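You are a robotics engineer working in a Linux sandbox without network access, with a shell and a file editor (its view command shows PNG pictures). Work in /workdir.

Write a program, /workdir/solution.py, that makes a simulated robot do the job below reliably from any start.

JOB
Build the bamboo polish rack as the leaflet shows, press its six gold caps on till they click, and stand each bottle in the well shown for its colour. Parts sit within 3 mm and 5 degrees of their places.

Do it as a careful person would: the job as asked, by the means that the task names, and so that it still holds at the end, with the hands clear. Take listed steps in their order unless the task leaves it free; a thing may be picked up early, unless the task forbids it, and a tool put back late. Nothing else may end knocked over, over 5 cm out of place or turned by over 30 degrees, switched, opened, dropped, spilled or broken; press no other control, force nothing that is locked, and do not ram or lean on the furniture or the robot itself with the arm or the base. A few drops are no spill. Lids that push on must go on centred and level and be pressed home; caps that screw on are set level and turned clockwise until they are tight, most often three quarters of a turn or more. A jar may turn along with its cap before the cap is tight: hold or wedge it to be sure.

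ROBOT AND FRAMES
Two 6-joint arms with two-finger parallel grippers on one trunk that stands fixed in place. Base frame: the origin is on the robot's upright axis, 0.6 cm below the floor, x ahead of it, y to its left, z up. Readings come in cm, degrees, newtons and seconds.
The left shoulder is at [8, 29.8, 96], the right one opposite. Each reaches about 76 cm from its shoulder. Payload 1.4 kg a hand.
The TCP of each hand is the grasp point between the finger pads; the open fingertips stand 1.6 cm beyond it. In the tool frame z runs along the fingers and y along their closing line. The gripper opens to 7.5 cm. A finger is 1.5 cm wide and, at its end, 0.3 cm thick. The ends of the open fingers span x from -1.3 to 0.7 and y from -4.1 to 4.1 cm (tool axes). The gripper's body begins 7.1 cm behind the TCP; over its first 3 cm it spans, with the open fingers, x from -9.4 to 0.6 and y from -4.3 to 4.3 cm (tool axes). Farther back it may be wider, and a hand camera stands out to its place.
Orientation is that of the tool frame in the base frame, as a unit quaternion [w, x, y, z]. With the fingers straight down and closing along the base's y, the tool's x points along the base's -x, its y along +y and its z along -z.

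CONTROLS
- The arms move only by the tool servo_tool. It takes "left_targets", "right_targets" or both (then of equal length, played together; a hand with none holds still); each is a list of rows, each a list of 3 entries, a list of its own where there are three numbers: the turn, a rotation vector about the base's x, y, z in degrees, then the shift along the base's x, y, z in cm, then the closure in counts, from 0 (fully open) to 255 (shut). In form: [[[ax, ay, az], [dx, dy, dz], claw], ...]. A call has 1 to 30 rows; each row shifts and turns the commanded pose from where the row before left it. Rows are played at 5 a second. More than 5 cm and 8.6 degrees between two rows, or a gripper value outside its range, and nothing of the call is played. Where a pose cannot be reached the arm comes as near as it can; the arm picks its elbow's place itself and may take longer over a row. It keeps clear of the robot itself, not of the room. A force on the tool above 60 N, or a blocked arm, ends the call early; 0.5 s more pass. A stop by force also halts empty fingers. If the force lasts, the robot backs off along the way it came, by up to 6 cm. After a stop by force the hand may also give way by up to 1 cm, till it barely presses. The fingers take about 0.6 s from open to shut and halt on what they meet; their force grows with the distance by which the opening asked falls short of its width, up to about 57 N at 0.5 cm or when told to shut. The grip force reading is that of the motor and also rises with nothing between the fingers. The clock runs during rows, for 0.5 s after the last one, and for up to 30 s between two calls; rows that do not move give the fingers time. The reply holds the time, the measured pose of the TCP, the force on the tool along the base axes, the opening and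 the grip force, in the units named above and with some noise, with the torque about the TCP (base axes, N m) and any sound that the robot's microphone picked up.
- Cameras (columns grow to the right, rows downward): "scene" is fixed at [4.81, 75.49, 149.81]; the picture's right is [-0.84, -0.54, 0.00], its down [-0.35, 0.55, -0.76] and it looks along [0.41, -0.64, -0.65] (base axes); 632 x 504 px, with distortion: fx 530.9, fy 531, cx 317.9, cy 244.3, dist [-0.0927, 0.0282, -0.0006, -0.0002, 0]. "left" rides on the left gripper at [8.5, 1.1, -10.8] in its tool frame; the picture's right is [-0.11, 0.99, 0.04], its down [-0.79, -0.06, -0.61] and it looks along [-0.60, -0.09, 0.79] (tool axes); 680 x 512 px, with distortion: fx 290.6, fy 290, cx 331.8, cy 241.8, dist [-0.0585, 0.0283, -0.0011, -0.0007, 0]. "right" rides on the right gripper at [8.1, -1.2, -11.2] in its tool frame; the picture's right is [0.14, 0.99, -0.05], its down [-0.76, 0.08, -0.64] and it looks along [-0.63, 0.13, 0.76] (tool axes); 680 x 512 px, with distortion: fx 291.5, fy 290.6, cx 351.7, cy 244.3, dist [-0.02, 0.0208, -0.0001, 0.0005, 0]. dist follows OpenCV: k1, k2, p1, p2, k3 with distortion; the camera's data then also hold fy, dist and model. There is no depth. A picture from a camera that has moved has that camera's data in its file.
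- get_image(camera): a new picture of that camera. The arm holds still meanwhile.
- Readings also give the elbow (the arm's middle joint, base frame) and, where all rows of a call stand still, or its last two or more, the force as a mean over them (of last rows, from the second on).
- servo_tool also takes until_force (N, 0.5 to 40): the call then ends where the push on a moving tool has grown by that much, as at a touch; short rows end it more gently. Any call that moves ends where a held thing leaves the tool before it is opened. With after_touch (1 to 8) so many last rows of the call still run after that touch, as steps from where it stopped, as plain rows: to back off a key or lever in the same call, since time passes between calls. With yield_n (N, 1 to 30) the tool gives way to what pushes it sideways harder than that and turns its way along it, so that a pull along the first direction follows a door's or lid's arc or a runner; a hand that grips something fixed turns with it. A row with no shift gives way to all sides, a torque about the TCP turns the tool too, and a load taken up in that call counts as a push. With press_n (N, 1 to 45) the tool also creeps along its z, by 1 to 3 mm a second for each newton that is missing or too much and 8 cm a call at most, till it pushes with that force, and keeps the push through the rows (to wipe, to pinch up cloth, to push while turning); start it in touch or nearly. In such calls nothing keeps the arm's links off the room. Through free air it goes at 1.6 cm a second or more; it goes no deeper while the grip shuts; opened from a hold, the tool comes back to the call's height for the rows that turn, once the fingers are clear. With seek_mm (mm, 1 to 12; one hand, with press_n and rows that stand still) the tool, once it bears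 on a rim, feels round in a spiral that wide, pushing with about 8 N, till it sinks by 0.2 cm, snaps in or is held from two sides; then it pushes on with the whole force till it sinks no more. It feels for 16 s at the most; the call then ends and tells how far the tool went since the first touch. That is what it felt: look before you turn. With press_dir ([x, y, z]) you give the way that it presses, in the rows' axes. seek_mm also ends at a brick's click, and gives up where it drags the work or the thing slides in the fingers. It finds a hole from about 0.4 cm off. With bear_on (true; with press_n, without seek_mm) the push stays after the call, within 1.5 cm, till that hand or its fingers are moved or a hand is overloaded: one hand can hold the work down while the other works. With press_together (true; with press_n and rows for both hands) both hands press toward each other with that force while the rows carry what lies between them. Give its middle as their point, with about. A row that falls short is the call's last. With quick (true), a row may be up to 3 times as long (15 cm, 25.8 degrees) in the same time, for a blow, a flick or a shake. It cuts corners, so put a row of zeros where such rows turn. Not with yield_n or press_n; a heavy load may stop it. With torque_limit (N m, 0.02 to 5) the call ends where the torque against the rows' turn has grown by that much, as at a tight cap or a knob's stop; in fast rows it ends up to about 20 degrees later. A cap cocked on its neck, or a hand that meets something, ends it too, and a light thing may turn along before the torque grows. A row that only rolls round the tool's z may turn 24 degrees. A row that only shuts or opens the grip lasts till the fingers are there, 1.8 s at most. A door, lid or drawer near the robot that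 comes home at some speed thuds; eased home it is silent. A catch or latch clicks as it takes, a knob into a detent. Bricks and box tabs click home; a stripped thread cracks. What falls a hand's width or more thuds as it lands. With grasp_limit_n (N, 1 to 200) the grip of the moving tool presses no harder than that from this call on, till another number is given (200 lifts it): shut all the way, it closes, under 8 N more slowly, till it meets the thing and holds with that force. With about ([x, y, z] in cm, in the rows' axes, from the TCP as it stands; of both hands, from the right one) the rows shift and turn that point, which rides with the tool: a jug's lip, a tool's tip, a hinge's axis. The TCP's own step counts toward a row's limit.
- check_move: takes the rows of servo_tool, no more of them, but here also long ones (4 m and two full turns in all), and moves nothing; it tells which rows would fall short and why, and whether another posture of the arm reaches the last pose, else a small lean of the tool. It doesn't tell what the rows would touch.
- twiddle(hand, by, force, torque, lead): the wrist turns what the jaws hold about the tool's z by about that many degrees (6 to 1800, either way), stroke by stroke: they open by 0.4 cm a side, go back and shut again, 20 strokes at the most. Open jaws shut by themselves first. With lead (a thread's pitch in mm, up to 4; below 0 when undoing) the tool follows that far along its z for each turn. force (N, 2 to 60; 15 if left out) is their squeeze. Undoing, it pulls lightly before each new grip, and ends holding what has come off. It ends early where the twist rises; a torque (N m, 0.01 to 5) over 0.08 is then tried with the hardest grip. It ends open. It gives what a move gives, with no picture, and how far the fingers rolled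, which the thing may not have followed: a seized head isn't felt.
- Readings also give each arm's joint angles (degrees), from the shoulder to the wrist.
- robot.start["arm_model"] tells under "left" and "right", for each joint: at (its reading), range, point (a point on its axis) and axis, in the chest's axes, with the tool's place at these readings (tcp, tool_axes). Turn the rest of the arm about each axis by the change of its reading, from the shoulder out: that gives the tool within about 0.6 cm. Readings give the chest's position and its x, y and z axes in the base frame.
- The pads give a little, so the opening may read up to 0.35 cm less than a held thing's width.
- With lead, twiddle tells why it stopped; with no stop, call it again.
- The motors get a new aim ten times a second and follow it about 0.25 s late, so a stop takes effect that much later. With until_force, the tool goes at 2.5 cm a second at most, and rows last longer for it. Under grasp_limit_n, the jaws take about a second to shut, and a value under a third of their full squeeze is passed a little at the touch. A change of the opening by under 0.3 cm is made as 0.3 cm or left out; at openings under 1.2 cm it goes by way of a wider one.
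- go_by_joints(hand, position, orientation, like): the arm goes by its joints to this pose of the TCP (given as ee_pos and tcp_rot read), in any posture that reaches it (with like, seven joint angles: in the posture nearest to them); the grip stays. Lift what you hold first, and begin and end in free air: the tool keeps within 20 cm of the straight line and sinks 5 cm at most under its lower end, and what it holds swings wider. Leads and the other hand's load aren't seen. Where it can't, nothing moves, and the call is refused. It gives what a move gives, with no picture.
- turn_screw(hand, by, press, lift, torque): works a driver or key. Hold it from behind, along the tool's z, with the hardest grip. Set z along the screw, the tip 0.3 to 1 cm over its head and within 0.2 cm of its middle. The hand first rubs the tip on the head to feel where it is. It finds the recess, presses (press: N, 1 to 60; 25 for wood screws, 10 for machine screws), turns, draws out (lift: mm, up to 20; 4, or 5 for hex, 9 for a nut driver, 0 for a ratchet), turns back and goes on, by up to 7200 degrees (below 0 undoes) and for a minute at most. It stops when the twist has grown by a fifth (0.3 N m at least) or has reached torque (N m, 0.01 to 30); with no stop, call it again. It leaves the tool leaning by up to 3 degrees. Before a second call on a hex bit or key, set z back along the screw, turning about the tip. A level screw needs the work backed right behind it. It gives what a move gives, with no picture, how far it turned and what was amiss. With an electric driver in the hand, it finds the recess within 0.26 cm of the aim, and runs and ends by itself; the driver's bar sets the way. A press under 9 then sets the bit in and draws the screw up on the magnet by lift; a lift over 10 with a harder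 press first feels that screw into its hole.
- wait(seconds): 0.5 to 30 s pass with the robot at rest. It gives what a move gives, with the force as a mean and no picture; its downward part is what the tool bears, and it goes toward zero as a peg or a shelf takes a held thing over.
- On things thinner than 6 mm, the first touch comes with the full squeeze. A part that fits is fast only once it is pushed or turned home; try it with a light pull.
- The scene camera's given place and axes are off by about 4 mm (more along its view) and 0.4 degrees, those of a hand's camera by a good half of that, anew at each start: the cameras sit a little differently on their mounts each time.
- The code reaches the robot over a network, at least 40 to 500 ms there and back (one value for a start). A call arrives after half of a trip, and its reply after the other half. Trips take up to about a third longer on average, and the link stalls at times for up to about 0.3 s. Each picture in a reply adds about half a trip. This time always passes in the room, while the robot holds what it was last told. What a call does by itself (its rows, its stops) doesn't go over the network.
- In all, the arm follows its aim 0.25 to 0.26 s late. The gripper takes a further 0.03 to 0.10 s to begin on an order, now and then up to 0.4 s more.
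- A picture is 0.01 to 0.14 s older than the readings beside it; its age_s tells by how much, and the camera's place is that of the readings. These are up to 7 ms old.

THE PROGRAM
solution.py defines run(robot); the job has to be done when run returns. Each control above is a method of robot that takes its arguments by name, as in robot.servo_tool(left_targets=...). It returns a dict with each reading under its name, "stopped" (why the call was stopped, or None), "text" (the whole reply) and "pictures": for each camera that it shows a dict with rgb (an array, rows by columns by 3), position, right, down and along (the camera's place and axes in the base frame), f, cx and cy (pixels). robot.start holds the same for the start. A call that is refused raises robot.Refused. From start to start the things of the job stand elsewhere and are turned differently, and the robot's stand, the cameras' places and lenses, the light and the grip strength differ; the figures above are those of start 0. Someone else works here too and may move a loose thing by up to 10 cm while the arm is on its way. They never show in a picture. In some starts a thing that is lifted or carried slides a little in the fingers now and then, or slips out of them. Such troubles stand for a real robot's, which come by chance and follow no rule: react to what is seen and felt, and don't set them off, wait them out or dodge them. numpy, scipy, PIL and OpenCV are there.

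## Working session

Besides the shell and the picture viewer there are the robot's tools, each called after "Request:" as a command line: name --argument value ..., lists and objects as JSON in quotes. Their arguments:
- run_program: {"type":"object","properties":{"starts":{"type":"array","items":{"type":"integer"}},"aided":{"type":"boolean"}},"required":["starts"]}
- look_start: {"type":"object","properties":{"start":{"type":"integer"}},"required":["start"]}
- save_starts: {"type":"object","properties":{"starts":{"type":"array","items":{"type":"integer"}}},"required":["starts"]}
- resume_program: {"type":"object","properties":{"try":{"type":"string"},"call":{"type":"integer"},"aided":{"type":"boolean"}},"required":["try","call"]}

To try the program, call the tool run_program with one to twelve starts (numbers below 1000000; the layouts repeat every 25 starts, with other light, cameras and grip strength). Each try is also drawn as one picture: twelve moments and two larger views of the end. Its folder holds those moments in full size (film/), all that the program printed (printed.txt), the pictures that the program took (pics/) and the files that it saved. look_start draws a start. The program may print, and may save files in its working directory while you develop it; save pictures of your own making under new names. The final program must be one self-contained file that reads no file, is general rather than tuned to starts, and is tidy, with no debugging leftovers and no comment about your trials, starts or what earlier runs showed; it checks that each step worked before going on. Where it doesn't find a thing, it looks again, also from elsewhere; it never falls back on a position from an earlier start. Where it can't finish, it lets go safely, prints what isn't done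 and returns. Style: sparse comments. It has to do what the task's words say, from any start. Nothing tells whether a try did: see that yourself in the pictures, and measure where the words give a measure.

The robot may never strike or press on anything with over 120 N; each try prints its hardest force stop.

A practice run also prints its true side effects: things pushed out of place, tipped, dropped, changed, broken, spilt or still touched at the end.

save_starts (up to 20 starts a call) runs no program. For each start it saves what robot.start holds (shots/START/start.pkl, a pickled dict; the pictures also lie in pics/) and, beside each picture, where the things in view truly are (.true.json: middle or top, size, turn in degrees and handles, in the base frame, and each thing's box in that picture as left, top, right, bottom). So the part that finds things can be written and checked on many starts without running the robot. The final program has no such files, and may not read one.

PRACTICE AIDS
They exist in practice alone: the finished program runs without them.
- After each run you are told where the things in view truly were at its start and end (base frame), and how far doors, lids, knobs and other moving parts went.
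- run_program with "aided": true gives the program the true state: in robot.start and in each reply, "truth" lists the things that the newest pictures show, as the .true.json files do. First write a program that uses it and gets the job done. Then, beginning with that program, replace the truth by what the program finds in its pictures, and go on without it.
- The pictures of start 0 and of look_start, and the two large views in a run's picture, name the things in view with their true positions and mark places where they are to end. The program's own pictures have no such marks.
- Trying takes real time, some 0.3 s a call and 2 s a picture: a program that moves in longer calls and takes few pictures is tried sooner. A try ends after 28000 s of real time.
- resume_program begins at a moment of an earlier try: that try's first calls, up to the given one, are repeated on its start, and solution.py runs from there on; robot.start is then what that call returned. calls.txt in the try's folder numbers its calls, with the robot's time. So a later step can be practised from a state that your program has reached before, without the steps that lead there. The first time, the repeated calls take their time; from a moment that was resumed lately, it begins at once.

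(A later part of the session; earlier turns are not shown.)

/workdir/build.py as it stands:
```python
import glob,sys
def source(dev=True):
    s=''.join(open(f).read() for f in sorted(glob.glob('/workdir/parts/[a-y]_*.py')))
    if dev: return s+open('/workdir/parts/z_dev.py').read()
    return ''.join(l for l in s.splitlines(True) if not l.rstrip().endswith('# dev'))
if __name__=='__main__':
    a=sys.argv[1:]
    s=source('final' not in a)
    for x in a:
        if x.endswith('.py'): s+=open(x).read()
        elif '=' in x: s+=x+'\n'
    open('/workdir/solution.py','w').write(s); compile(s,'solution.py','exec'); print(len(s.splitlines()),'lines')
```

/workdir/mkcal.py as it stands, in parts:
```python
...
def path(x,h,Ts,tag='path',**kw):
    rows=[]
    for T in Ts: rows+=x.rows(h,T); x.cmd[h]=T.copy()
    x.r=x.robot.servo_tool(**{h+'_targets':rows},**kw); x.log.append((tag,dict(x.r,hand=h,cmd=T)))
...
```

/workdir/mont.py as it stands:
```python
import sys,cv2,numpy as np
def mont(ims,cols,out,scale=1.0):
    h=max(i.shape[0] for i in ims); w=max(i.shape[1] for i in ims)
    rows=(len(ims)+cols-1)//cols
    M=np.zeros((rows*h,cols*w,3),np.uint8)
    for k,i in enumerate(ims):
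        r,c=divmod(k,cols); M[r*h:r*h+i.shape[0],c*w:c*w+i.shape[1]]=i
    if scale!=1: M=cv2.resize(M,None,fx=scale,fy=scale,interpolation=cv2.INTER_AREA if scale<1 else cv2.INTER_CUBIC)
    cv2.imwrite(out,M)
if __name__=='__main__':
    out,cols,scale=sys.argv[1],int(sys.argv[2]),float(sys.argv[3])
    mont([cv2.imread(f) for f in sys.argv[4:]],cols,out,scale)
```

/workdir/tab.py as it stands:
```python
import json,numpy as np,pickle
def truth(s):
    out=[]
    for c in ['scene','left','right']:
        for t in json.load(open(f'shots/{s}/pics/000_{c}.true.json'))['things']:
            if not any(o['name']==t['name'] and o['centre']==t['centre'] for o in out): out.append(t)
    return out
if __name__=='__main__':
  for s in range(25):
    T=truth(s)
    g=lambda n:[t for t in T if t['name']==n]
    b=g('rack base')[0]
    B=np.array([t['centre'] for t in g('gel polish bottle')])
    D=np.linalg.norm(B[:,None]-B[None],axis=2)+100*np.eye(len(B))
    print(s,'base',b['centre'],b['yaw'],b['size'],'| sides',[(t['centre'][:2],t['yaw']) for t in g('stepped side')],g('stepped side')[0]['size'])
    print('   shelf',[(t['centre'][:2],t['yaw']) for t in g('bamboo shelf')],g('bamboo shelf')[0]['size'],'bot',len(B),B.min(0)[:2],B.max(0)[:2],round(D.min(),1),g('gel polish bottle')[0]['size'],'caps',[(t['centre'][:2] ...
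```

Request:
run_program --starts '[100,103,112,113,123,105,107,118,119,116]'

```text
start 100: the program ran to its end; ended at 899 s after 613 calls; force stops 0; side effects: none; picture: runs/051_start100/film.png
truly, at the start (base frame, cm): rack base middle [52.5, 11.2, 76.0], turned -95.0 degrees; stepped side middle [55.8, 33.6, 80.4], turned 172.0 degrees; stepped side middle [60.8, 32.9, 80.4], turned 172.0 degrees; bamboo shelf middle [39.2, -20.6, 75.7], turned -85.0 degrees; gel polish bottle middle [30.8, 42.7, 78.5], turned -165.0 degrees; gel polish bottle middle [50.8, 44.0, 78.5], turned -157.0 degrees; gel polish bottle middle [38.9, 40.6, 78.5], turned 64.0 degrees; bamboo shelf middle [48.3, -20.8, 75.7], turned -79.0 degrees; gel polish bottle middle [44.3, 26.9, 78.5], turned 14.0 degrees; gel polish bottle middle [38.1, 16.7, 78.5], turned -96.0 degrees; gel polish bottle middle [30.0, 16.4, 78.5], turned -70.0 degrees; bamboo shelf middle [57.1, -18.7, 75.7], turned -88.0 degrees; gel polish bottle middle [33.3, 33.1, 78.5], turned 95.0 degrees; gel polish bottle middle [31.8, 26.7, 78.5], turned -74.0 degrees; gel polish bottle middle [33.7, 13.2, 78.5], turned -72.0 degrees; locking cap middle [63.9, -13.0, 75.9], turned -94.0 degrees
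truly, at the end (base frame, cm): rack base middle [42.5, 14.4, 76.0], turned -101.0 degrees; stepped side middle [40.6, 5.5, 80.6], turned -101.0 degrees; stepped side middle [44.2, 23.3, 80.6], turned -101.0 degrees; bamboo shelf middle [37.6, 15.4, 79.1], turned -101.0 degrees; gel polish bottle middle [38.6, 20.1, 82.3], turned 160.0 degrees; gel polish bottle middle [37.6, 15.3, 82.3], turned 176.0 degrees; gel polish bottle middle [36.7, 10.7, 82.3], turned 34.0 degrees; bamboo shelf middle [42.4, 14.5, 81.6], turned -101.0 degrees; gel polish bottle middle [43.4, 19.2, 84.8], turned 1.0 degrees; gel polish bottle middle [42.4, 14.5, 84.8], turned -93.0 degrees; gel polish bottle middle [41.4, 9.7, 84.8], turned -62.0 degrees; bamboo shelf middle [47.1, 13.5, 84.1], turned -101.0 degrees; gel polish bottle middle [48.0, 18.2, 87.3], turned 72.0 degrees; gel polish bottle middle [47.1, 13.5, 87.3], turned -102.0 degrees; gel polish bottle middle [46.1, 8.8, 87.3], turned -70.0 degrees; locking cap middle [44.2, 23.3, 82.9], turned -38.0 degrees
Trying again: a part isn't where it was.
pending 0 silent 0

start 103: the program ran to its end; ended at 934 s after 586 calls; force stops 0; side effects: none; picture: runs/051_start103/film.png
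truly, at the start (base frame, cm): rack base middle [49.2, 2.7, 75.9], turned -91.0 degrees; stepped side middle [54.9, 29.1, 80.2], turned -176.0 degrees; stepped side middle [59.7, 30.7, 80.2], turned 5.0 degrees; bamboo shelf middle [39.4, -29.7, 75.6], turned -84.0 degrees; gel polish bottle middle [39.3, 42.6, 78.4], turned -72.0 degrees; gel polish bottle middle [26.2, 37.2, 78.4], turned 141.0 degrees; gel polish bottle middle [32.4, 22.6, 78.4], turned 63.0 degrees; bamboo shelf middle [45.8, -24.8, 75.6], turned -76.0 degrees; gel polish bottle middle [39.5, 37.7, 78.4], turned -15.0 degrees; gel polish bottle middle [33.0, 9.6, 78.4], turned -87.0 degrees; gel polish bottle middle [37.9, 32.4, 78.4], turned -76.0 degrees; bamboo shelf middle [55.2, -25.1, 75.6], turned -73.0 degrees; gel polish bottle middle [50.9, 41.7, 78.4], turned -125.0 degrees; gel polish bottle middle [37.2, 11.8, 78.4], turned -110.0 degrees; gel polish bottle middle [41.3, 20.0, 78.4], turned 111.0 degrees; locking cap middle [65.4, -38.6, 75.8], turned 39.0 degrees
truly, at the end (base frame, cm): rack base middle [40.2, 2.9, 75.9], turned -91.0 degrees; stepped side middle [39.9, -6.0, 80.4], turned -91.0 degrees; stepped side middle [40.4, 11.6, 80.4], turned -91.0 degrees; bamboo shelf middle [35.4, 2.9, 78.9], turned 89.0 degrees; gel polish bottle middle [35.5, 7.6, 82.0], turned -165.0 degrees; gel polish bottle middle [35.4, 2.9, 82.0], turned 137.0 degrees; gel polish bottle middle [35.2, -1.8, 82.0], turned -2.0 degrees; bamboo shelf middle [40.1, 2.8, 81.4], turned 89.0 degrees; gel polish bottle middle [40.2, 7.5, 84.5], turned -93.0 degrees; gel polish bottle middle [40.0, 2.7, 84.5], turned -132.0 degrees; gel polish bottle middle [39.9, -1.9, 84.5], turned -154.0 degrees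; bamboo shelf middle [44.8, 2.7, 83.8], turned 89.0 degrees; gel polish bottle middle [44.9, 7.3, 86.9], turned 175.0 degrees; gel polish bottle middle [44.8, 2.7, 86.9], turned -110.0 degrees; gel polish bottle middle [44.6, -2.1, 86.9], turned 75.0 degrees; locking cap middle [40.4, 11.6, 82.7], turned 68.0 degrees
pending 0 silent 0

start 112: the program ran to its end; ended at 1026 s after 503 calls; force stops 0; side effects: none; picture: runs/051_start112/film.png
truly, at the start (base frame, cm): rack base middle [41.8, 1.4, 74.9], turned -81.0 degrees; stepped side middle [48.5, 25.8, 79.4], turned -176.0 degrees; stepped side middle [53.5, 26.1, 79.4], turned -176.0 degrees; bamboo shelf middle [28.7, -27.3, 74.7], turned -78.0 degrees; gel polish bottle middle [34.7, 22.7, 77.5], turned -149.0 degrees; gel polish bottle middle [26.8, 34.7, 77.5], turned -56.0 degrees; gel polish bottle middle [31.2, 29.0, 77.5], turned 161.0 degrees; bamboo shelf middle [38.0, -27.6, 74.7], turned -86.0 degrees; gel polish bottle middle [22.9, 19.2, 77.5], turned -17.0 degrees; gel polish bottle middle [22.2, 11.8, 77.5], turned 173.0 degrees; gel polish bottle middle [42.5, 43.1, 77.5], turned 169.0 degrees; bamboo shelf middle [45.9, -22.8, 74.7], turned -95.0 degrees; gel polish bottle middle [29.4, 13.7, 77.5], turned -130.0 degrees; gel polish bottle middle [26.4, 22.1, 77.5], turned -167.0 degrees; gel polish bottle middle [23.4, 28.4, 77.5], turned 95.0 degrees; locking cap middle [51.9, -13.3, 74.8], turned 107.0 degrees
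truly, at the end (base frame, cm): rack base middle [39.3, 0.1, 74.9], turned -81.0 degrees; stepped side middle [40.7, -8.9, 79.6], turned -81.0 degrees; stepped side middle [37.8, 9.0, 79.6], turned -81.0 degrees; bamboo shelf middle [34.4, -0.7, 78.1], turned 99.0 degrees; gel polish bottle middle [33.7, 4.0, 81.2], turned 159.0 degrees; gel polish bottle middle [34.5, -0.8, 81.2], turned -135.0 degrees; gel polish bottle middle [35.2, -5.5, 81.2], turned 106.0 degrees; bamboo shelf middle [39.2, 0.1, 80.6], turned 99.0 degrees; gel polish bottle middle [38.4, 4.9, 83.8], turned -97.0 degrees; gel polish bottle middle [39.2, 0.1, 83.8], turned -174.0 degrees; gel polish bottle middle [39.9, -4.7, 83.8], turned 89.0 degrees; bamboo shelf middle [43.9, 0.9, 83.1], turned -81.0 degrees; gel polish bottle middle [43.2, 5.6, 86.3], turned -140.0 degrees; gel polish bottle middle [43.9, 0.8, 86.3], turned -143.0 degrees; gel polish bottle middle [44.8, -3.9, 86.3], turned 162.0 degrees; locking cap middle [45.5, -8.1, 84.4], turned 131.0 degrees
pending 0 silent 0

start 113: the program ran to its end; ended at 1200 s after 597 calls; force stops 0; side effects: none; picture: runs/051_start113/film.png
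truly, at the start (base frame, cm): rack base middle [47.2, 4.9, 75.0], turned -79.0 degrees; stepped side middle [54.1, 32.9, 79.5], turned 173.0 degrees; stepped side middle [59.1, 32.3, 79.5], turned 173.0 degrees; bamboo shelf middle [35.7, -25.0, 74.7], turned -82.0 degrees; gel polish bottle middle [28.1, 13.3, 77.6], turned -146.0 degrees; gel polish bottle middle [37.5, 42.4, 77.6], turned -39.0 degrees; gel polish bottle middle [27.6, 20.6, 77.6], turned 162.0 degrees; bamboo shelf middle [43.1, -24.0, 74.7], turned -80.0 degrees; gel polish bottle middle [32.9, 15.5, 77.6], turned -76.0 degrees; gel polish bottle middle [32.6, 32.5, 77.6], turned -115.0 degrees; gel polish bottle middle [46.0, 39.8, 77.6], turned 93.0 degrees; bamboo shelf middle [50.5, -23.2, 74.7], turned -81.0 degrees; gel polish bottle middle [29.8, 41.2, 77.6], turned -137.0 degrees; gel polish bottle middle [29.6, 25.8, 77.6], turned -154.0 degrees; gel polish bottle middle [40.7, 22.2, 77.6], turned -74.0 degrees; locking cap middle [59.1, -9.0, 74.9], turned -82.0 degrees
truly, at the end (base frame, cm): rack base middle [40.2, 2.7, 75.0], turned -95.0 degrees; stepped side middle [39.4, -6.5, 79.7], turned -94.0 degrees; stepped side middle [40.9, 11.8, 79.7], turned -94.0 degrees; bamboo shelf middle [35.2, 3.0, 78.2], turned 85.0 degrees; gel polish bottle middle [35.6, 7.8, 81.4], turned -179.0 degrees; gel polish bottle middle [35.2, 3.0, 81.4], turned -143.0 degrees; gel polish bottle middle [34.8, -1.9, 81.4], turned 127.0 degrees; bamboo shelf middle [40.1, 2.7, 80.7], turned 85.0 degrees; gel polish bottle middle [40.5, 7.6, 83.9], turned -49.0 degrees; gel polish bottle middle [40.1, 2.6, 83.9], turned 163.0 degrees; gel polish bottle middle [39.7, -2.2, 83.9], turned 1.0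 degrees; bamboo shelf middle [44.9, 2.3, 83.2], turned 85.0 degrees; gel polish bottle middle [45.4, 7.2, 86.4], turned 166.0 degrees; gel polish bottle middle [44.9, 2.2, 86.4], turned -176.0 degrees; gel polish bottle middle [44.6, -2.6, 86.4], turned -109.0 degrees; locking cap middle [40.9, 11.8, 82.1], turned -72.0 degrees
pending 0 silent 0

start 123: the program ran to its end; ended at 541 s after 340 calls; force stops 0; side effects: none; picture: runs/051_start123/film.png
truly, at the start (base frame, cm): rack base middle [52.1, 10.3, 75.2], turned -75.0 degrees; stepped side middle [54.8, 38.7, 79.6], turned -143.0 degrees; stepped side middle [58.7, 41.7, 79.6], turned -143.0 degrees; bamboo shelf middle [38.2, -17.9, 75.0], turned -89.0 degrees; gel polish bottle middle [30.4, 33.3, 77.7], turned 59.0 degrees; gel polish bottle middle [43.9, 35.6, 77.7], turned 62.0 degrees; gel polish bottle middle [48.3, 30.8, 77.7], turned 136.0 degrees; bamboo shelf middle [46.9, -19.3, 75.0], turned -83.0 degrees; gel polish bottle middle [29.5, 25.4, 77.7], turned -173.0 degrees; gel polish bottle middle [33.9, 15.7, 77.7], turned -56.0 degrees; gel polish bottle middle [38.4, 48.9, 77.7], turned -27.0 degrees; bamboo shelf middle [54.3, -14.8, 75.0], turned -82.0 degrees; gel polish bottle middle [35.9, 42.2, 77.7], turned 97.0 degrees; gel polish bottle middle [41.6, 53.1, 77.7], turned 173.0 degrees; gel polish bottle middle [36.6, 24.6, 77.7], turned 138.0 degrees; locking cap middle [75.8, -22.0, 75.1], turned 141.0 degrees
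truly, at the end (base frame, cm): rack base middle [41.1, 16.3, 75.2], turned -93.0 degrees; stepped side middle [40.7, 7.4, 79.8], turned -93.0 degrees; stepped side middle [41.7, 25.3, 79.8], turned -93.0 degrees; bamboo shelf middle [36.5, 16.6, 78.3], turned -93.0 degrees; gel polish bottle middle [30.4, 33.3, 77.7], turned 59.0 degrees; gel polish bottle middle [43.9, 35.6, 77.7], turned 62.0 degrees; gel polish bottle middle [48.3, 30.8, 77.7], turned 136.0 degrees; bamboo shelf middle [41.2, 16.3, 80.8], turned -93.0 degrees; gel polish bottle middle [29.5, 25.4, 77.7], turned -173.0 degrees; gel polish bottle middle [36.3, 36.0, 77.7], turned -10.0 degrees; gel polish bottle middle [38.4, 48.9, 77.7], turned -27.0 degrees; bamboo shelf middle [45.9, 16.0, 83.3], turned -93.0 degrees; gel polish bottle middle [35.9, 42.2, 77.7], turned 97.0 degrees; gel polish bottle middle [41.6, 53.1, 77.7], turned 173.0 degrees; gel polish bottle middle [40.2, 40.2, 77.7], turned 165.0 degrees; locking cap middle [75.8, -22.0, 75.1], turned 141.0 degrees
Trying again: a part isn't where it was.
Trying again: a cap can't be reached.
Trying again: a cap can't be reached.
Trying again: a cap can't be reached.
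Trying again: a cap can't be reached.
Trying again: a cap can't be reached.
Trying again: a cap can't be reached.
Trying again: a cap can't be reached.
Trying again: a cap can't be reached.
GAVE UP
pending 20 silent 0

start 105: the program ran to its end; ended at 1051 s after 674 calls; force stops 0; side effects: none; picture: runs/051_start105/film.png
truly, at the start (base frame, cm): rack base middle [53.5, 11.1, 74.9], turned -70.0 degrees; stepped side middle [57.6, 37.4, 79.3], turned -152.0 degrees; stepped side middle [62.0, 39.6, 79.3], turned -153.0 degrees; bamboo shelf middle [40.4, -24.6, 74.7], turned -90.0 degrees; gel polish bottle middle [36.5, 17.7, 77.4], turned -104.0 degrees; gel polish bottle middle [36.9, 26.2, 77.4], turned -176.0 degrees; gel polish bottle middle [34.2, 46.8, 77.4], turned 2.0 degrees; bamboo shelf middle [51.9, -21.0, 74.7], turned -79.0 degrees; gel polish bottle middle [49.7, 52.0, 77.4], turned -6.0 degrees; gel polish bottle middle [42.0, 39.8, 77.4], turned -124.0 degrees; gel polish bottle middle [35.4, -0.9, 77.4], turned 62.0 degrees; bamboo shelf middle [59.7, -18.7, 74.7], turned -77.0 degrees; gel polish bottle middle [33.4, 21.2, 77.4], turned 41.0 degrees; gel polish bottle middle [38.9, 32.3, 77.4], turned 87.0 degrees; gel polish bottle middle [33.8, 34.0, 77.4], turned 75.0 degrees; locking cap middle [65.2, -30.7, 74.9], turned 131.0 degrees
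truly, at the end (base frame, cm): rack base middle [40.8, 17.5, 74.9], turned -86.0 degrees; stepped side middle [41.4, 8.7, 79.4], turned -86.0 degrees; stepped side middle [40.2, 26.3, 79.4], turned -86.0 degrees; bamboo shelf middle [36.0, 17.2, 78.0], turned -86.0 degrees; gel polish bottle middle [35.7, 21.9, 81.1], turned -58.0 degrees; gel polish bottle middle [36.1, 17.2, 81.1], turned 180.0 degrees; gel polish bottle middle [36.4, 12.5, 81.1], turned -97.0 degrees; bamboo shelf middle [40.7, 17.5, 80.4], turned 94.0 degrees; gel polish bottle middle [40.4, 22.2, 83.5], turned -27.0 degrees; gel polish bottle middle [40.7, 17.6, 83.5], turned -135.0 degrees; gel polish bottle middle [41.0, 12.9, 83.5], turned 97.0 degrees; bamboo shelf middle [45.4, 17.8, 82.8], turned 94.0 degrees; gel polish bottle middle [45.2, 22.5, 85.9], turned 36.0 degrees; gel polish bottle middle [45.4, 17.9, 85.9], turned 47.0 degrees; gel polish bottle middle [45.8, 13.1, 85.9], turned 38.0 degrees; locking cap middle [46.0, 9.0, 84.2], turned -167.0 degrees
Trying again: a part isn't where it was.
pending 0 silent 0

start 107: the program ran to its end; ended at 885 s after 572 calls; force stops 0; side effects: none; picture: runs/051_start107/film.png
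truly, at the start (base frame, cm): rack base middle [46.4, -1.1, 76.2], turned -84.0 degrees; stepped side middle [49.1, 29.8, 80.7], turned -152.0 degrees; stepped side middle [53.5, 32.2, 80.7], turned -152.0 degrees; bamboo shelf middle [34.1, -30.3, 76.0], turned -78.0 degrees; gel polish bottle middle [33.6, 24.7, 78.8], turned -46.0 degrees; gel polish bottle middle [40.4, 25.4, 78.8], turned -87.0 degrees; gel polish bottle middle [24.8, 37.5, 78.8], turned -130.0 degrees; bamboo shelf middle [41.4, -27.6, 76.0], turned -85.0 degrees; gel polish bottle middle [36.3, 40.2, 78.8], turned -169.0 degrees; gel polish bottle middle [31.9, 14.8, 78.8], turned 59.0 degrees; gel polish bottle middle [31.5, 32.6, 78.8], turned -25.0 degrees; bamboo shelf middle [49.0, -27.0, 76.0], turned -88.0 degrees; gel polish bottle middle [25.3, 14.4, 78.8], turned -155.0 degrees; gel polish bottle middle [28.3, 29.2, 78.8], turned 166.0 degrees; gel polish bottle middle [41.1, 34.0, 78.8], turned 47.0 degrees; locking cap middle [28.8, -15.0, 76.1], turned -7.0 degrees
truly, at the end (base frame, cm): rack base middle [41.6, -1.3, 76.2], turned -92.0 degrees; stepped side middle [41.3, -10.5, 80.9], turned -92.0 degrees; stepped side middle [41.9, 7.8, 80.9], turned -92.0 degrees; bamboo shelf middle [36.6, -1.2, 79.4], turned 88.0 degrees; gel polish bottle middle [36.8, 3.6, 82.6], turned -123.0 degrees; gel polish bottle middle [36.6, -1.3, 82.6], turned -168.0 degrees; gel polish bottle middle [36.5, -6.1, 82.6], turned -106.0 degrees; bamboo shelf middle [41.5, -1.3, 81.9], turned 88.0 degrees; gel polish bottle middle [41.7, 3.5, 85.1], turned 146.0 degrees; gel polish bottle middle [41.5, -1.3, 85.1], turned 12.0 degrees; gel polish bottle middle [41.3, -6.2, 85.1], turned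 -134.0 degrees; bamboo shelf middle [46.4, -1.5, 84.5], turned -92.0 degrees; gel polish bottle middle [46.6, 3.3, 87.7], turned -67.0 degrees; gel polish bottle middle [46.4, -1.6, 87.7], turned 42.0 degrees; gel polish bottle middle [46.3, -6.4, 87.7], turned -17.0 degrees; locking cap middle [46.8, 7.7, 85.8], turned 51.0 degrees
Trying again: the left arm was stopped: stopped in row 5 (left hand): the held thing left the tool; the commanded pose is now the measured one.
Trying again: a part isn't where it was.
pending 0 silent 0

start 118: the program ran to its end; ended at 939 s after 543 calls; force stops 0; side effects: none; picture: runs/051_start118/film.png
truly, at the start (base frame, cm): rack base middle [50.9, 7.4, 75.5], turned -73.0 degrees; stepped side middle [59.1, 34.9, 80.0], turned -154.0 degrees; stepped side middle [63.5, 37.0, 80.0], turned -154.0 degrees; bamboo shelf middle [35.2, -21.5, 75.3], turned -84.0 degrees; gel polish bottle middle [45.5, 23.5, 78.1], turned -50.0 degrees; gel polish bottle middle [46.0, 30.2, 78.1], turned -112.0 degrees; gel polish bottle middle [44.7, 46.0, 78.1], turned 114.0 degrees; bamboo shelf middle [46.1, -20.5, 75.3], turned -92.0 degrees; gel polish bottle middle [33.6, 27.4, 78.1], turned 17.0 degrees; gel polish bottle middle [41.4, 51.9, 78.1], turned -61.0 degrees; gel polish bottle middle [45.7, 36.8, 78.1], turned 59.0 degrees; bamboo shelf middle [54.8, -19.7, 75.3], turned -104.0 degrees; gel polish bottle middle [31.3, 46.0, 78.1], turned 30.0 degrees; gel polish bottle middle [52.5, 47.2, 78.1], turned 9.0 degrees; gel polish bottle middle [51.3, 38.9, 78.1], turned -34.0 degrees; locking cap middle [68.2, -34.1, 75.5], turned -56.0 degrees
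truly, at the end (base frame, cm): rack base middle [39.8, 3.5, 75.5], turned -88.0 degrees; stepped side middle [40.1, -5.5, 80.2], turned -88.0 degrees; stepped side middle [39.4, 12.5, 80.2], turned -88.0 degrees; bamboo shelf middle [34.9, 3.3, 78.7], turned -88.0 degrees; gel polish bottle middle [34.7, 8.1, 81.8], turned -108.0 degrees; gel polish bottle middle [34.9, 3.3, 81.8], turned 177.0 degrees; gel polish bottle middle [35.2, -1.5, 81.8], turned 26.0 degrees; bamboo shelf middle [39.7, 3.5, 81.1], turned -88.0 degrees; gel polish bottle middle [39.5, 8.2, 84.3], turned -41.0 degrees; gel polish bottle middle [39.8, 3.5, 84.3], turned -163.0 degrees; gel polish bottle middle [39.9, -1.4, 84.3], turned -13.0 degrees; bamboo shelf middle [44.5, 3.6, 83.6], turned -88.0 degrees; gel polish bottle middle [44.3, 8.4, 86.8], turned -45.0 degrees; gel polish bottle middle [44.5, 3.6, 86.8], turned -51.0 degrees; gel polish bottle middle [44.7, -1.1, 86.8], turned -95.0 degrees; locking cap middle [39.4, 12.5, 82.5], turned -9.0 degrees
pending 0 silent 0

start 119: the program ran to its end; ended at 858 s after 538 calls; force stops 0; side effects: none; picture: runs/051_start119/film.png
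truly, at the start (base frame, cm): rack base middle [49.2, -14.0, 74.3], turned -87.0 degrees; stepped side middle [57.8, 11.9, 78.6], turned 163.0 degrees; stepped side middle [62.4, 10.5, 78.6], turned 163.0 degrees; bamboo shelf middle [30.3, -38.4, 74.1], turned -92.0 degrees; gel polish bottle middle [46.2, 16.3, 76.8], turned -138.0 degrees; gel polish bottle middle [53.3, 29.0, 76.8], turned -56.0 degrees; gel polish bottle middle [34.6, 7.1, 76.8], turned -175.0 degrees; bamboo shelf middle [38.5, -36.9, 74.1], turned -100.0 degrees; gel polish bottle middle [37.8, 30.8, 76.8], turned 11.0 degrees; gel polish bottle middle [41.9, 26.8, 76.8], turned 1.0 degrees; gel polish bottle middle [38.2, 1.4, 76.8], turned 8.0 degrees; bamboo shelf middle [48.2, -40.0, 74.1], turned -105.0 degrees; gel polish bottle middle [37.6, 19.6, 76.8], turned 175.0 degrees; gel polish bottle middle [37.9, 13.6, 76.8], turned 78.0 degrees; gel polish bottle middle [31.7, 11.5, 76.8], turned 69.0 degrees; locking cap middle [52.8, -55.8, 74.2], turned -63.0 degrees
truly, at the end (base frame, cm): rack base middle [40.0, -13.4, 74.3], turned -87.0 degrees; stepped side middle [40.3, -22.1, 78.8], turned -87.0 degrees; stepped side middle [39.6, -4.7, 78.8], turned -87.0 degrees; bamboo shelf middle [35.3, -13.6, 77.3], turned 93.0 degrees; gel polish bottle middle [35.0, -9.0, 80.4], turned 165.0 degrees; gel polish bottle middle [35.3, -13.6, 80.4], turned -133.0 degrees; gel polish bottle middle [35.5, -18.2, 80.4], turned 142.0 degrees; bamboo shelf middle [39.9, -13.4, 79.7], turned 93.0 degrees; gel polish bottle middle [39.8, -8.7, 82.8], turned -62.0 degrees; gel polish bottle middle [39.9, -13.4, 82.8], turned -54.0 degrees; gel polish bottle middle [40.1, -18.0, 82.8], turned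 -28.0 degrees; bamboo shelf middle [44.5, -13.2, 82.1], turned -87.0 degrees; gel polish bottle middle [44.3, -8.6, 85.2], turned 147.0 degrees; gel polish bottle middle [44.6, -13.1, 85.2], turned 50.0 degrees; gel polish bottle middle [44.8, -17.7, 85.2], turned 32.0 degrees; locking cap middle [39.6, -4.7, 81.0], turned -17.0 degrees
pending 0 silent 0

start 116: the program ran to its end; ended at 986 s after 647 calls; force stops 0; side effects: none; picture: runs/051_start116/film.png
truly, at the start (base frame, cm): rack base middle [44.4, -6.5, 75.6], turned -107.0 degrees; stepped side middle [53.1, 22.9, 80.0], turned -176.0 degrees; stepped side middle [58.0, 23.3, 80.0], turned -176.0 degrees; bamboo shelf middle [28.5, -33.8, 75.4], turned -86.0 degrees; gel polish bottle middle [32.9, 10.8, 78.1], turned 86.0 degrees; gel polish bottle middle [32.3, 30.8, 78.1], turned -151.0 degrees; gel polish bottle middle [48.1, 38.0, 78.1], turned -135.0 degrees; bamboo shelf middle [35.8, -31.1, 75.4], turned -94.0 degrees; gel polish bottle middle [28.0, 24.6, 78.1], turned -20.0 degrees; gel polish bottle middle [29.6, 18.2, 78.1], turned -55.0 degrees; gel polish bottle middle [33.5, 21.9, 78.1], turned 172.0 degrees; bamboo shelf middle [42.9, -34.2, 75.4], turned -102.0 degrees; gel polish bottle middle [41.6, 26.8, 78.1], turned -162.0 degrees; gel polish bottle middle [39.8, 14.9, 78.1], turned -108.0 degrees; gel polish bottle middle [41.2, 34.1, 78.1], turned -1.0 degrees; locking cap middle [56.5, -33.6, 75.6], turned 54.0 degrees
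truly, at the end (base frame, cm): rack base middle [39.5, -4.8, 75.6], turned -93.0 degrees; stepped side middle [38.9, -13.7, 80.2], turned -93.0 degrees; stepped side middle [39.9, 4.1, 80.2], turned -93.0 degrees; bamboo shelf middle [34.6, -4.5, 78.7], turned 87.0 degrees; gel polish bottle middle [34.9, 0.2, 81.8], turned 39.0 degrees; gel polish bottle middle [34.7, -4.5, 81.8], turned 129.0 degrees; gel polish bottle middle [34.4, -9.3, 81.8], turned 130.0 degrees; bamboo shelf middle [39.4, -4.8, 81.2], turned -93.0 degrees; gel polish bottle middle [39.5, 0.0, 84.3], turned -63.0 degrees; gel polish bottle middle [39.4, -4.8, 84.3], turned -116.0 degrees; gel polish bottle middle [39.1, -9.5, 84.3], turned 134.0 degrees; bamboo shelf middle [44.1, -5.0, 83.6], turned -93.0 degrees; gel polish bottle middle [44.4, -0.3, 86.8], turned 155.0 degrees; gel polish bottle middle [44.1, -5.1, 86.8], turned -141.0 degrees; gel polish bottle middle [43.8, -9.8, 86.8], turned -66.0 degrees; locking cap middle [39.9, 4.1, 82.5], turned 49.0 degrees
Trying again: the whole kit wasn't found.
Trying again: a part isn't where it was.
pending 0 silent 0
```

```bash
cd /workdir; cat parts/e_leaflet.py; ls runs/051_start100/film runs/051_start100/state | tr '\n' ' ' | cut -c1-900
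```

```text
# ---------------------------------------------------------------- the leaflet

PLAN_CORNERS = np.array([(-1, 1, 0), (1, 1, 0), (1, -1, 0), (-1, -1, 0)]) * (4.1, 3.13, 0)


def brown_quads(view):
    """Corners of four-sided brown patches: top left, top right, bottom right, bottom left."""
    brown = cv2.morphologyEx((view.paint("wood") > 0).astype(np.uint8), cv2.MORPH_CLOSE, np.ones((3, 3)))
    for contour in cv2.findContours(brown, cv2.RETR_LIST, cv2.CHAIN_APPROX_NONE)[0]:
        if cv2.contourArea(contour) < 500:
            continue
        hull = cv2.convexHull(contour)
        corners = cv2.approxPolyDP(hull, 0.04 * cv2.arcLength(hull, True), True)[:, 0].astype(np.float32)
        if len(corners) != 4 or not 0.9 < cv2.contourArea(contour) / cv2.contourArea(corners) < 1.15:
            continue
        rim = contour[:, 0] + 4 * unit(contour[:, 0] - corners.mean(0))
        if np.mean(view.at(view.paint("wood"), rim) < 0) < 0.93:
            continue
        if cv2.contourArea(corners, True) < 0:
            corners = corners[::-1]
        rise = (unit(view.rays(corners)) @ view.pose[:3, :3].T)[:, 2]
        yield np.roll(corners, -np.argmax(rise + np.roll(rise, -1)), 0)


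class Plan:
    """A sighting of the leaflet's view from above: its pose, and the nine colours from the back row to the front."""

    def __init__(self, view, corners):
        square = np.float32([(0, 0), (236, 0), (236, 180), (0, 180)])
        flat = cv2.warpPerspective(view.rgb, cv2.getPerspectiveTransform(corners, square), (237, 181), flags=cv2.INTER_CUBIC)
        y, x = np.mgrid[-24:25, -24:25]
        radius = np.hypot(x, y)
        rim, wood = np.abs(radius - 15.5) < 2, (np.abs(radius - 22) < 2) & (np.abs(y) < 18)
        red = np.log(flat[..., 0] + 4.0)
        contrast = cv2.filter2D(red, -1, wood / wood.sum() - rim / rim.sum())
        rings, self.tones = [], []
        for row, column in itertools.product((37, 90, 143), (66, 118, 170)):
            window = contrast[row - 6:row + 7, column - 6:column + 7]
            down, right = np.array(np.unravel_index(window.argmax(), window.shape)) - 6 + (row, column)
            rings.append(window.max())
            self.tones.append(tone_of(flat[down - 24:down + 25, right - 24:right + 25][radius < 11].mean(0)) - view.grey)
        self.clarity = min(rings)
        self.pixels = cv2.contourArea(corners)
        _, turn, offset = cv2.solvePnP(PLAN_CORNERS, view.rays(corners)[:, :2].copy(), np.eye(3), None, flags=cv2.SOLVEPNP_IPPE)
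        self.pose = view.pose @ pose(cv2.Rodrigues(turn)[0], offset[:, 0])
        self.rays = unit(view.rays(corners)) @ view.pose[:3, :3].T
        self.corners = view.pose[:3, 3] + self.rays * np.linalg.norm(apply(self.pose, PLAN_CORNERS) - view.pose[:3, 3], axis=1)[:, None]


def leaflet_pose(plans):
    """The pose at which the sightings' rays through the corners meet."""
    weights = np.array([np.eye(3) - 0.99 * plan.rays[:, :, None] * plan.rays[:, None] for plan in plans])
    a, b, c, d = np.linalg.solve(weights.sum(0), (weights @ np.array([plan.corners for plan in plans])[..., None]).sum(0))[..., 0]
    right = unit((b + c - a - d) * (1, 1, 0))
    normal = unit(np.cross(right, a + b - c - d))
    return pose(np.c_[right, np.cross(normal, right), normal], (a + b + c + d) / 4)


def tone_of(rgb):
    r, g, b = np.log(np.asarray(rgb, float) + 4)
    return np.array([r - g, g - b, max(r, g, b)])


def find_plans(views):
    plans = [Plan(view, corners) for view in views for corners in brown_quads(view)]
    plans = [plan for plan in plans if plan.clarity > 0.1 and plan.pose[0, 2] < -0.6 and 1 < plan.pose[2, 3] < 14]
    return sorted(plans, key=lambda plan: -plan.clarity * plan.pixels ** 0.5)


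def bottle_tone(world, T, views):
    """The colour of the body of the bottle at T, from the side that each view faces."""
    placed = world.placed()
    around = np.vstack([ring((0, 0, z), 1.4, 24)[:, :3] for z in (1.0, 1.5, 2.0, 2.5)])
    points = apply(T, around * world.scale)
    tones = []
    for view in views:
        eye = view.pose[:3, 3]
        facing = (unit(around * (1, 1, 0)) @ T[:3, :3].T * unit(eye - points)).sum(1) > 0.3
        uv = view.pixels(points[facing & ~world.hidden(points, eye, placed)])
        uv = uv[view.at(view.clear, uv)]
        if len(uv) > 8 and np.linalg.norm(eye - T[:3, 3]) < 55:
            tones.append(tone_of(np.median(view.at(view.rgb, uv), 0)) - view.grey)
    return np.median(tones, 0) if tones else None


def colour_features(tones):
    """Hue and saturation as a point in a disc, and how pale the colour is; alike for print and paint."""
    red, yellow, light = np.array(tones).T
    rgb = np.exp(np.c_[red, 0 * red, -yellow])
    rgb /= rgb.max(1, keepdims=True)
    hue = unit(np.c_[rgb @ (1, -0.5, -0.5), rgb @ (0, 0.866, -0.866)])
    saturation = 1 - rgb.min(1)
    saturation /= np.median(saturation)
    pale = light + np.log(rgb.mean(1))
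    return np.c_[hue * np.minimum(saturation / 0.6, 1)[:, None], 0.4 * saturation, 0.15 * (pale - pale.mean()) / pale.std()]


def match_colours(shown, painted):
    """For each colour on the leaflet, the index of the bottle that has it."""
    cost = ((colour_features(shown)[:, None] - colour_features(painted)) ** 2).sum(2)
    return linear_sum_assignment(cost)[1]
runs/051_start100/film: 00_0s.png 01_37s.png 02_74s.png 03_122s.png 04_156s.png 05_222s.png 06_281s.png 07_389s.png 08_480s.png 09_662s.png 10_778s.png 11_899s.png  runs/051_start100/state: 000_step.pkl 038_sweep.pkl 076_sweep.pkl 103_step.pkl 142_step.pkl 157_step.pkl 169_fit.pkl 174_step.pkl 189_fit.pkl 194_step.pkl 210_fit.pkl 215_step.pkl 230_fit.pkl 236_step.pkl 251_fit.pkl 256_step.pkl 268_fit.pkl 274_step.pkl 278_step.pkl 284_search.pkl 290_examine.pkl 302_fit.pkl 306_step.pkl 333_fit.pkl 337_step.pkl 353_fit.pkl 357_step.pkl 372_fit.pkl 376_step.pkl 392_fit.pkl 396_step.pkl 409_step.pkl 419_step.pkl 431_step.pkl 443_step.pkl 453_step.pkl 465_step.pkl 480_fit.pkl 484_step.pkl 495_fit.pkl 499_step.pkl 510_fit.pkl 514_step.pkl 525_fit.pkl 529_step.pkl 542_fit.pkl 546_step.pkl 558_fit.pkl 562_step.pkl 574_fit.pkl 578_step.pkl 589_fit.pkl 593_step.pkl 606_fit.pkl 610_step.pkl 612_step
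```

```bash
cd /workdir && cat parts/g_survey.py
```

```text
# ---------------------------------------------------------------- looking over the table

TABLE_AREA = (14, 86, -66, 70)
KIT = {SHELF: 3, SIDE: 2, BOTTLE: 9, CAP: 6}
# Azimuth and heading (both toward the middle), radius and tilt of the hand.
SURVEY = {"left": [(0, 0, 17, 10), (0, -30, 21, 20), (-30, 15, 21, 20), (-28, 45, 32, 20), (8, 70, 40, 12),
                   (14, 5, 43, 20), (30, 30, 41, 10), (48, 0, 36, 5), (35, 45, 29, 5), (10, 10, 24, 0)],
          "right": [(0, 0, 26, 0), (10, -45, 38, 10), (3, -10, 43, 20), (3, 45, 38, 10),
                    (14, 5, 43, 20), (30, 30, 41, 10), (48, 0, 36, 5), (35, 45, 29, 5)]}
# Distance, tilt, swing and roll of closer looks.
CLOSE_LOOKS = [(27, 0, 0, 55), (28, 22, -40, 0), (28, 25, 0, 0), (28, 22, 40, 0), (27, 0, 0, -55)]
SEARCH_LOOKS = [(28, 5), (28, 20, -35), (28, 20, 35)]
CAP_LOOKS = [(19, 15, -40), (19, 15, 40), (19, 15)]


def spots_in(area, step):
    return lattice(np.arange(area[0], area[1], step), np.arange(area[2], area[3], step), [0])


def level(T, height=None):
    return pose(rz(yaw_of(T)), (T[0, 3], T[1, 3], T[2, 3] if height is None else height))


class Bench:
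    """The two arms and what they know of the table."""

    def __init__(self, robot):
        start = robot.start
        brackets = {hand: inv(read_pose(start, hand)) @ camera_pose(start["pictures"][hand]) for hand in SIGN}
        self.world = World(brackets)
        self.arms = {hand: Arm(robot, self.world, hand) for hand in SIGN}
        self.base = self.room = None

    def use(self, hand):
        """Hands the middle of the table to one arm."""
        for arm in self.arms.values():
            if arm.hand != hand:
                arm.park()
        return self.arms[hand]

    def nearest_arm(self, point):
        return self.arms[min(SIGN, key=lambda hand: np.linalg.norm(point - mount_of(hand)))]

    def sweep(self, hand, turn=0.0):
        arm, inward, views = self.use(hand), -SIGN[hand], []
        arm.grip(FULL_OPENING)
        for azimuth, heading, radius, tilt in SURVEY[hand]:
            place = mount_of(hand) + rz(inward * (azimuth + turn)) @ (radius, 0, 3)
            arm.travel(np.clip(ik(hand, pose(tool_rot(inward * (heading - 2 * turn), tilt), place)), LOW_LIMIT, HIGH_LIMIT))
            views.append(arm.snap())
        return views

    def learn_table_colour(self, views):
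        spots = lattice(np.arange(32, 52), np.arange(-35, 35), [0])
        for hand in SIGN:
            tones = []
            for view in views:
                if view.hand == hand:
                    self.world.locate(view)
                    uv = view.pixels(spots)
                    tones.append(view.at(view.tones(), uv[view.at(view.clear, uv)]))
            tones, grey = np.vstack(tones), np.zeros(3)
            for tint in (0.3, 0.2, 0.12):
                grey = np.median(tones[np.linalg.norm((tones - grey)[:, :2], axis=1) < tint], 0)
            self.world.grey[hand] = grey
        for view in views:
            self.world.locate(view)

    def find_base(self, views):
        """Finds the base with arms that are not yet calibrated, and calibrates both on it."""
        world, sightings = self.world, []
        for view in views:
            world.locate(view)
            for T, score in world.search(BASE, [view], BASE.rests, 1, spots_in((25, 70, -35, 35), 1.0), (3, 3, 4, 1, 1, 1), (0.7, 0.45)):
                score += 0.5 * view.at(view.clear, view.pixels(apply(T, BASE.skin))).mean()
                if score > 1.3:
                    sightings.append((score - np.linalg.norm((T - view.pose)[:3, 3]) / 100, level(T, 0), view))
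        sightings.sort(key=lambda sighting: -sighting[0])
        note("base", [(round(s, 2), T[:2, 3], views.index(v)) for s, T, v in sightings])  # dev
        hands = list(dict.fromkeys(view.hand for _, _, view in sightings))
        if len(hands) < 2:
            return False
        T = sightings[0][1]
        self.base = world.add(BASE, T if T[0, 1] > 0 else T @ pose(rz(180)), on_table(2, 4))
        for hand in hands:
            self.calibrate([view for view in views if view.hand == hand], [view for _, _, view in sightings if view.hand == hand])
        return True

    def calibrate(self, views, sighted):
        """Fits one arm to its views of the base, beginning with one clear view after another till all agree."""
        world, attempts = self.world, []
        before = world.snapshot(views)
        for first in sighted[:5]:
            world.restore(before)
            fits = [world.observe(view) for view in sorted(views, key=lambda view: (view not in sighted, np.abs(view.q - first.q).sum()))]
            note("calibrate", np.array(fits))  # dev
            attempts.append((np.square(fits).sum(), world.snapshot(views)))
            if sum(fit > 0.8 for fit in fits) >= max(4, np.count_nonzero(fits) - 1):
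                break
        world.restore(max(attempts, key=lambda attempt: attempt[0])[1])

    def find_kit(self, views):
        world = self.world
        self.find_leaflet(views)
        for shape, count in KIT.items():
            missing = count - len(world.all(shape))
            if not missing:
                continue
            for view in views:
                world.locate(view)
            cells = spots_in(TABLE_AREA, 0.4)
            if not shape.period:
                self.map_table(views)
                cells = cells[self.room_at(cells) > -2.5]
            for T, score in world.search(shape, views, shape.rests[:1], missing, cells, least=(0.3, 0.47 if shape is CAP else 0.55)):
                note("found", shape.name, T[:3, 3], round(yaw_of(T)), round(score, 2))  # dev
                thing = world.add(shape, level(T, shape.rests[0][2, 3] * world.scale), on_table(0.3, 2))
                if shape is SIDE:
                    thing.in_holder = True
                    world.loosen(thing, np.array([0.5, 0.5, 0, 0, 0, 0.05]))
            if shape in (SIDE, CAP):
                world.fade(2)
                for view in views:
                    world.observe(view)
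        return all(len(world.all(shape)) == count for shape, count in KIT.items())

    def map_table(self, views):
        """For each centimetre of the table, the distance to its edge or to anything that isn't of the kit."""
        world = self.world
        xs, ys = np.arange(*TABLE_AREA[:2]), np.arange(*TABLE_AREA[2:])
        cells = lattice(xs, ys, [0])
        placed = world.placed()
        bare, other = np.zeros((2, len(cells)))
        for view in views:
            world.locate(view)
            known = view.cover([apply(inv(view.pose) @ T, hull * world.scale) for shape, T in placed for hull in shape.hulls], 3)
            votes = view.votes("table", cells, ~known)
            bare, other = bare + (votes > 0), other + (votes < 0)
        free = bare > 0.5 * other
        for shape, T in placed:
            if shape is not SIDE:
                free |= shape.distance(apply(inv(T), cells) / world.scale) < 1.5
        free = np.pad(ndimage.median_filter(free.reshape(len(xs), len(ys)), 3), 1)
        patches = ndimage.label(ndimage.binary_opening(free, np.ones((3, 3))))[0]
        free &= ndimage.binary_dilation(patches == np.bincount(patches[patches > 0]).argmax(), iterations=2)
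        self.room = np.where(free, ndimage.distance_transform_edt(free) - 0.5, 0.5 - ndimage.distance_transform_edt(~free))[1:-1, 1:-1]

    def room_at(self, points):
        return ndimage.map_coordinates(self.room, (points[:, :2] - TABLE_AREA[::2]).T, order=1, cval=-5)

    def find_leaflet(self, views):
        for view in views:
            self.world.locate(view)
        plans = find_plans(views)
        plans = [plan for plan in plans if np.linalg.norm((plan.pose - plans[0].pose)[:3, 3]) < 6]
        self.world.furniture = [(LEAFLET, leaflet_pose(plans))] if plans else []
        return plans[:3]

    def read_leaflet(self, views):
        """The nine colours that the leaflet shows, or None."""
        plans = self.find_leaflet(views)
        for ways in ([(24, 30), (22, 35, 15), (24, 25, -15)], [(30, 40), (30, 20, 20), (26, 30, -20)]):
            target = plans[0].pose[:3, 3] if plans else self.base.local[:3, 3] + (12, 0, 10)
            views = views + self.use("right").look_at(target, ways)
            plans = self.find_leaflet(views)
            if len(plans) == 3 and plans[0].clarity > 0.25:
                break
        return np.median([plan.tones for plan in plans], 0) if plans else None

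    def survey(self):
        """Finds the kit, and gives the bottles in the leaflet's order."""
        world, views, self.base = self.world, [], None
        world.forget()
        for turn in (0, 6, -5):
            views = views[-18:] + self.sweep("left", turn) + self.sweep("right", turn)
            keep("sweep", self, views)  # dev
            if not world.grey:
                self.learn_table_colour(views)
            if (self.base or self.find_base(views)) and self.find_kit(views):
                break
        else:
            raise Trouble("the whole kit wasn't found")
        self.map_table(views)
        rightmost = min(apply(thing.local, thing.shape.skin)[:, 1].min() for thing in world.things)
        world.right_limit = min(-43, rightmost - 7)
        painted = [bottle_tone(world, bottle.local, views) for bottle in world.all(BOTTLE)]
        shown = self.read_leaflet(views)
        if shown is None or any(tone is None for tone in painted):
            raise Trouble("the colours couldn't be read")
        for bottle, tone in zip(world.all(BOTTLE), painted):
            bottle.colour = tone
        for hand in ("right", "left"):
            self.use(hand).look_at(self.base.local[:3, 3], CLOSE_LOOKS)
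        self.shown = shown  # dev
        return [world.all(BOTTLE)[k] for k in match_colours(shown, painted)]

    def find_lost(self):
        for thing in 2 * self.world.things:
            if thing.lost and (thing is self.base or not thing.missed):
                self.find_again(thing)

    def find_again(self, thing):
        """Looks for a lost part round its last place, from more and more sides, and then all over the table."""
        world, last, views = self.world, self.world.middle_of(thing) * (1, 1, 0.3), []
        cells = spots_in(TABLE_AREA, 1.0 if thing is self.base else 0.4)
        cells = cells[self.room_at(cells) > (-10 if thing.shape.period else -2.5)]
        for hand in sorted(SIGN, key=lambda hand: np.linalg.norm(last - mount_of(hand))):
            arm = self.use(hand)
            arm.open_on_the_way(FULL_OPENING)
            fresh = arm.look_at(last, CLOSE_LOOKS if thing.missed else SEARCH_LOOKS)
            views += fresh
            self.notice_knocks(last, fresh)
            keep("search", self, thing, views)  # dev
            if fresh and self.recognise(thing, views, cells[np.linalg.norm(cells - last, axis=1) < 18]):
                return
        sweep = self.sweep("left", 6 * thing.missed) + self.sweep("right", 6 * thing.missed)
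        for view in sweep:
            world.observe(view)
        keep("search", self, thing, views + sweep)  # dev
        if not self.recognise(thing, views + sweep, cells):
            thing.missed = True
            raise Trouble(f"a {thing.shape.name} wasn't found again")

    def notice_knocks(self, spot, views):
        """Marks the loose parts near a spot as lost that fit none of these views."""
        for thing in self.world.standing():
            fits = [view.fits[thing] for view in views if thing in view.fits]
            if not thing.carrier and thing is not self.base and len(fits) > 1:
                near = np.linalg.norm(self.world.middle_of(thing) - spot) < 15
                thing.lost = near and max(fits) < (0.5 if thing.shape.period else 0.35)

    def candidates(self, thing, views, cells):
        """Likely poses of a lost part, and whether they are tumbled ones."""
        world, shape = self.world, thing.shape
        for view in views:
            world.locate(view)
        if shape is BOTTLE:
            found = world.search(shape, views, shape.rests, 3, cells, (1.5, 1.5, 4, 0.6, 0.6, 0.1), (0.3, 0.4))
        else:
            found = world.search(shape, views, shape.rests[:1 if shape is CAP else None], 1, cells, least=(0.3, 0.5))
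        for view in views[:6] * (shape is CAP):
            found = found or world.search(shape, [view], shape.rests[:1], 1, cells, least=(0.6, 0.7))
        best = max([score for _, score in found] + [1.05 if shape is CAP and not found else 0.9])
        if shape is not BASE and best < 1.2:
            seeds = [world.place_of(thing)] + [T for T, _ in found[:1] if shape is BOTTLE]
            tumbled = [result for T in seeds for result in world.search_tumbled(shape, T, world.best_views(views, T)[:4])]
            note("refound tumbled?", best, [(T[:3, 3], round(lean_of(T)), round(score, 2)) for T, score in tumbled])  # dev
            T, score = max(tumbled, key=lambda result: result[1], default=(None, 0))
            if score > best + 0.1:
                return [T], True
        note("refound scores", [score for _, score in found])  # dev
        return [T for T, score in found if score > 0.9], False

    def recognise(self, thing, views, cells):
        world, shape, s = self.world, thing.shape, self.world.scale
        poses, tumbled = self.candidates(thing, views, cells)
        for T in poses:
            owner, tone = thing, bottle_tone(world, T, views) if shape is BOTTLE else None
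            if tone is not None:
                owner = min(world.all(BOTTLE), key=lambda other: np.linalg.norm((other.colour - tone) * (1, 1, 0.4)) - 0.3 * other.lost)
            if owner.carrier and not owner.lost:
                continue
            note("refound", shape.name, world.things.index(owner), world.middle_of(owner), T[:3, 3], lean_of(T), true_near(None, shape.name, T[:3, 3]))  # dev
            if tumbled:
                world.put(owner, None, T, np.array([1.5, 1.5, 1.5, 0.15, 0.15, 0.15]))
            else:
                in_holder = shape is SIDE and lean_of(T) < 20 and T[2, 3] > HOLDER_TOP / 2
                T = raised(T, in_holder * HOLDER_TOP * s - apply(T, shape.skin * s)[:, 2].min())
                world.put(owner, None, T @ pose(rz(180 * (shape is BASE and T[0, 1] < 0))), on_table(0.3, 2) + (1, 1, 0, 0, 0, 0.05))
                owner.in_holder = in_holder
            owner.just_found = True
            for view in world.best_views(views, T)[:3]:
                world.track(view)
        if shape is CAP and not thing.lost:
            self.examine(thing)
        return not thing.lost

    def examine(self, cap):
        """Tells from close by whether a cap stands, lies, is upside down or isn't there at all."""
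        def bore_darkness(T, view):
            inner, outer = (view.at(view.tones(), view.pixels(apply(T, ring((0, 0, 0), r, 12)[:, :3])))[:, 2] for r in (0.16, 0.55))
            return np.percentile(outer, 25) - np.median(inner)

        world, middle = self.world, self.world.middle_of(cap)
        arm = self.use(self.nearest_arm(middle).hand)
        arm.open_on_the_way(FULL_OPENING)
        views = arm.look_at(middle, CAP_LOOKS)
        keep("examine", self, cap, views)  # dev
        if cap.lost or not views:
            return
        middle, cap.lost = world.middle_of(cap), True
        turns = [np.eye(3), rx(180)] + [rz(yaw) @ ry(90) for yaw in range(0, 360, 15)]
        poses = [pose(R, middle - R @ CAP.middle * world.scale) for R in turns]
        spread = np.diag([0, 0, 0, 0.15, 0.15, 0.15]) ** 2
        fits = [[world.settle(CAP, T, spread, [view], world.placed(), count=160, rounds=5) for view in views] for T in poses]
        scores = np.array([np.mean([edge for _, _, edge in fit if edge > 0.1] or 0) for fit in fits])
        scores[0] += 0.02
        scores[1] = np.median([bore_darkness(T, view) for (T, _, _), view in zip(fits[1], views)]) > 0.2
        note("refound posture", scores[:2], max(scores[2:]), np.argmax(scores[2:]) * 15, true_near(arm, "cap", middle))  # dev
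        if scores.max() > (0.72 if middle[2] > BASE_TOP else 0.55):
            world.put(cap, None, poses[scores.argmax()], np.array([1, 1, 8, 0.15, 0.15, 0.06]))
            for view in views:
                world.observe(view)
```

```bash
cd /workdir && cat > cc.py <<'E'
# leaflet plan (raw pixels) beside the last hand picture of the rack; works without dev files
from lib import *
def pics(run): return sorted(glob.glob(f'runs/{run}/pics/*.png'),key=lambda f:int(os.path.basename(f).split('_')[0]))
def plan_crop(files):
    best=(0,None)
    for f in files:
        if 'scene' in f: continue
        im=cv2.imread(f); L=np.log(im+4.); m=((L[...,2]-L[...,0])>0.35).astype(np.uint8)
        for c in cv2.findContours(cv2.morphologyEx(m,cv2.MORPH_CLOSE,np.ones((3,3))),cv2.RETR_LIST,cv2.CHAIN_APPROX_NONE)[0]:
            a=cv2.contourArea(c)
            if not 1500<a<15000: continue
            h=cv2.convexHull(c); q=cv2.approxPolyDP(h,.04*cv2.arcLength(h,True),True)[:,0].astype(np.float32)
            if len(q)!=4 or not .9<a/cv2.contourArea(q)<1.15: continue
            if cv2.contourArea(q,True)<0: q=q[::-1]
            q=np.roll(q,-np.argmin(q.sum(1)),0)
            if abs(np.arctan2(*(q[1]-q[0])[::-1]))>.5: continue
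            flat=cv2.warpPerspective(im,cv2.getPerspectiveTransform(q.copy(),np.float32([(0,0),(236,0),(236,180),(0,180)])),(237,181))
            s=np.log(flat[[37,90,143]][:,[66,118,170]]+4.).reshape(9,3).std(0).sum()*a**.5
            if s>best[0]: best=(s,flat)
    return cv2.resize(best[1][:,30:207],(150,190))
tiles=[]
for run in sys.argv[1:]:
    F=pics(run); last=cv2.imread(F[-1])
    t=np.hstack([plan_crop(F[:130]),cv2.resize(last[20:290,190:500],(218,190),interpolation=cv2.INTER_AREA)])
    cv2.putText(t,run.split('start')[1],(152,14),0,.5,(0,0,255),2); tiles.append(cv2.copyMakeBorder(t,2,2,4,4,0))
while len(tiles)%3: tiles.append(0*tiles[0])
cv2.imwrite('v/m.png',np.vstack([np.hstack(tiles[i:i+3]) for i in range(0,len(tiles),3)]))
E
python3 cc.py $(for s in 100 103 112 113 105 107 118 119 116; do echo 051_start$s; done)
```

```text
(no output)
```

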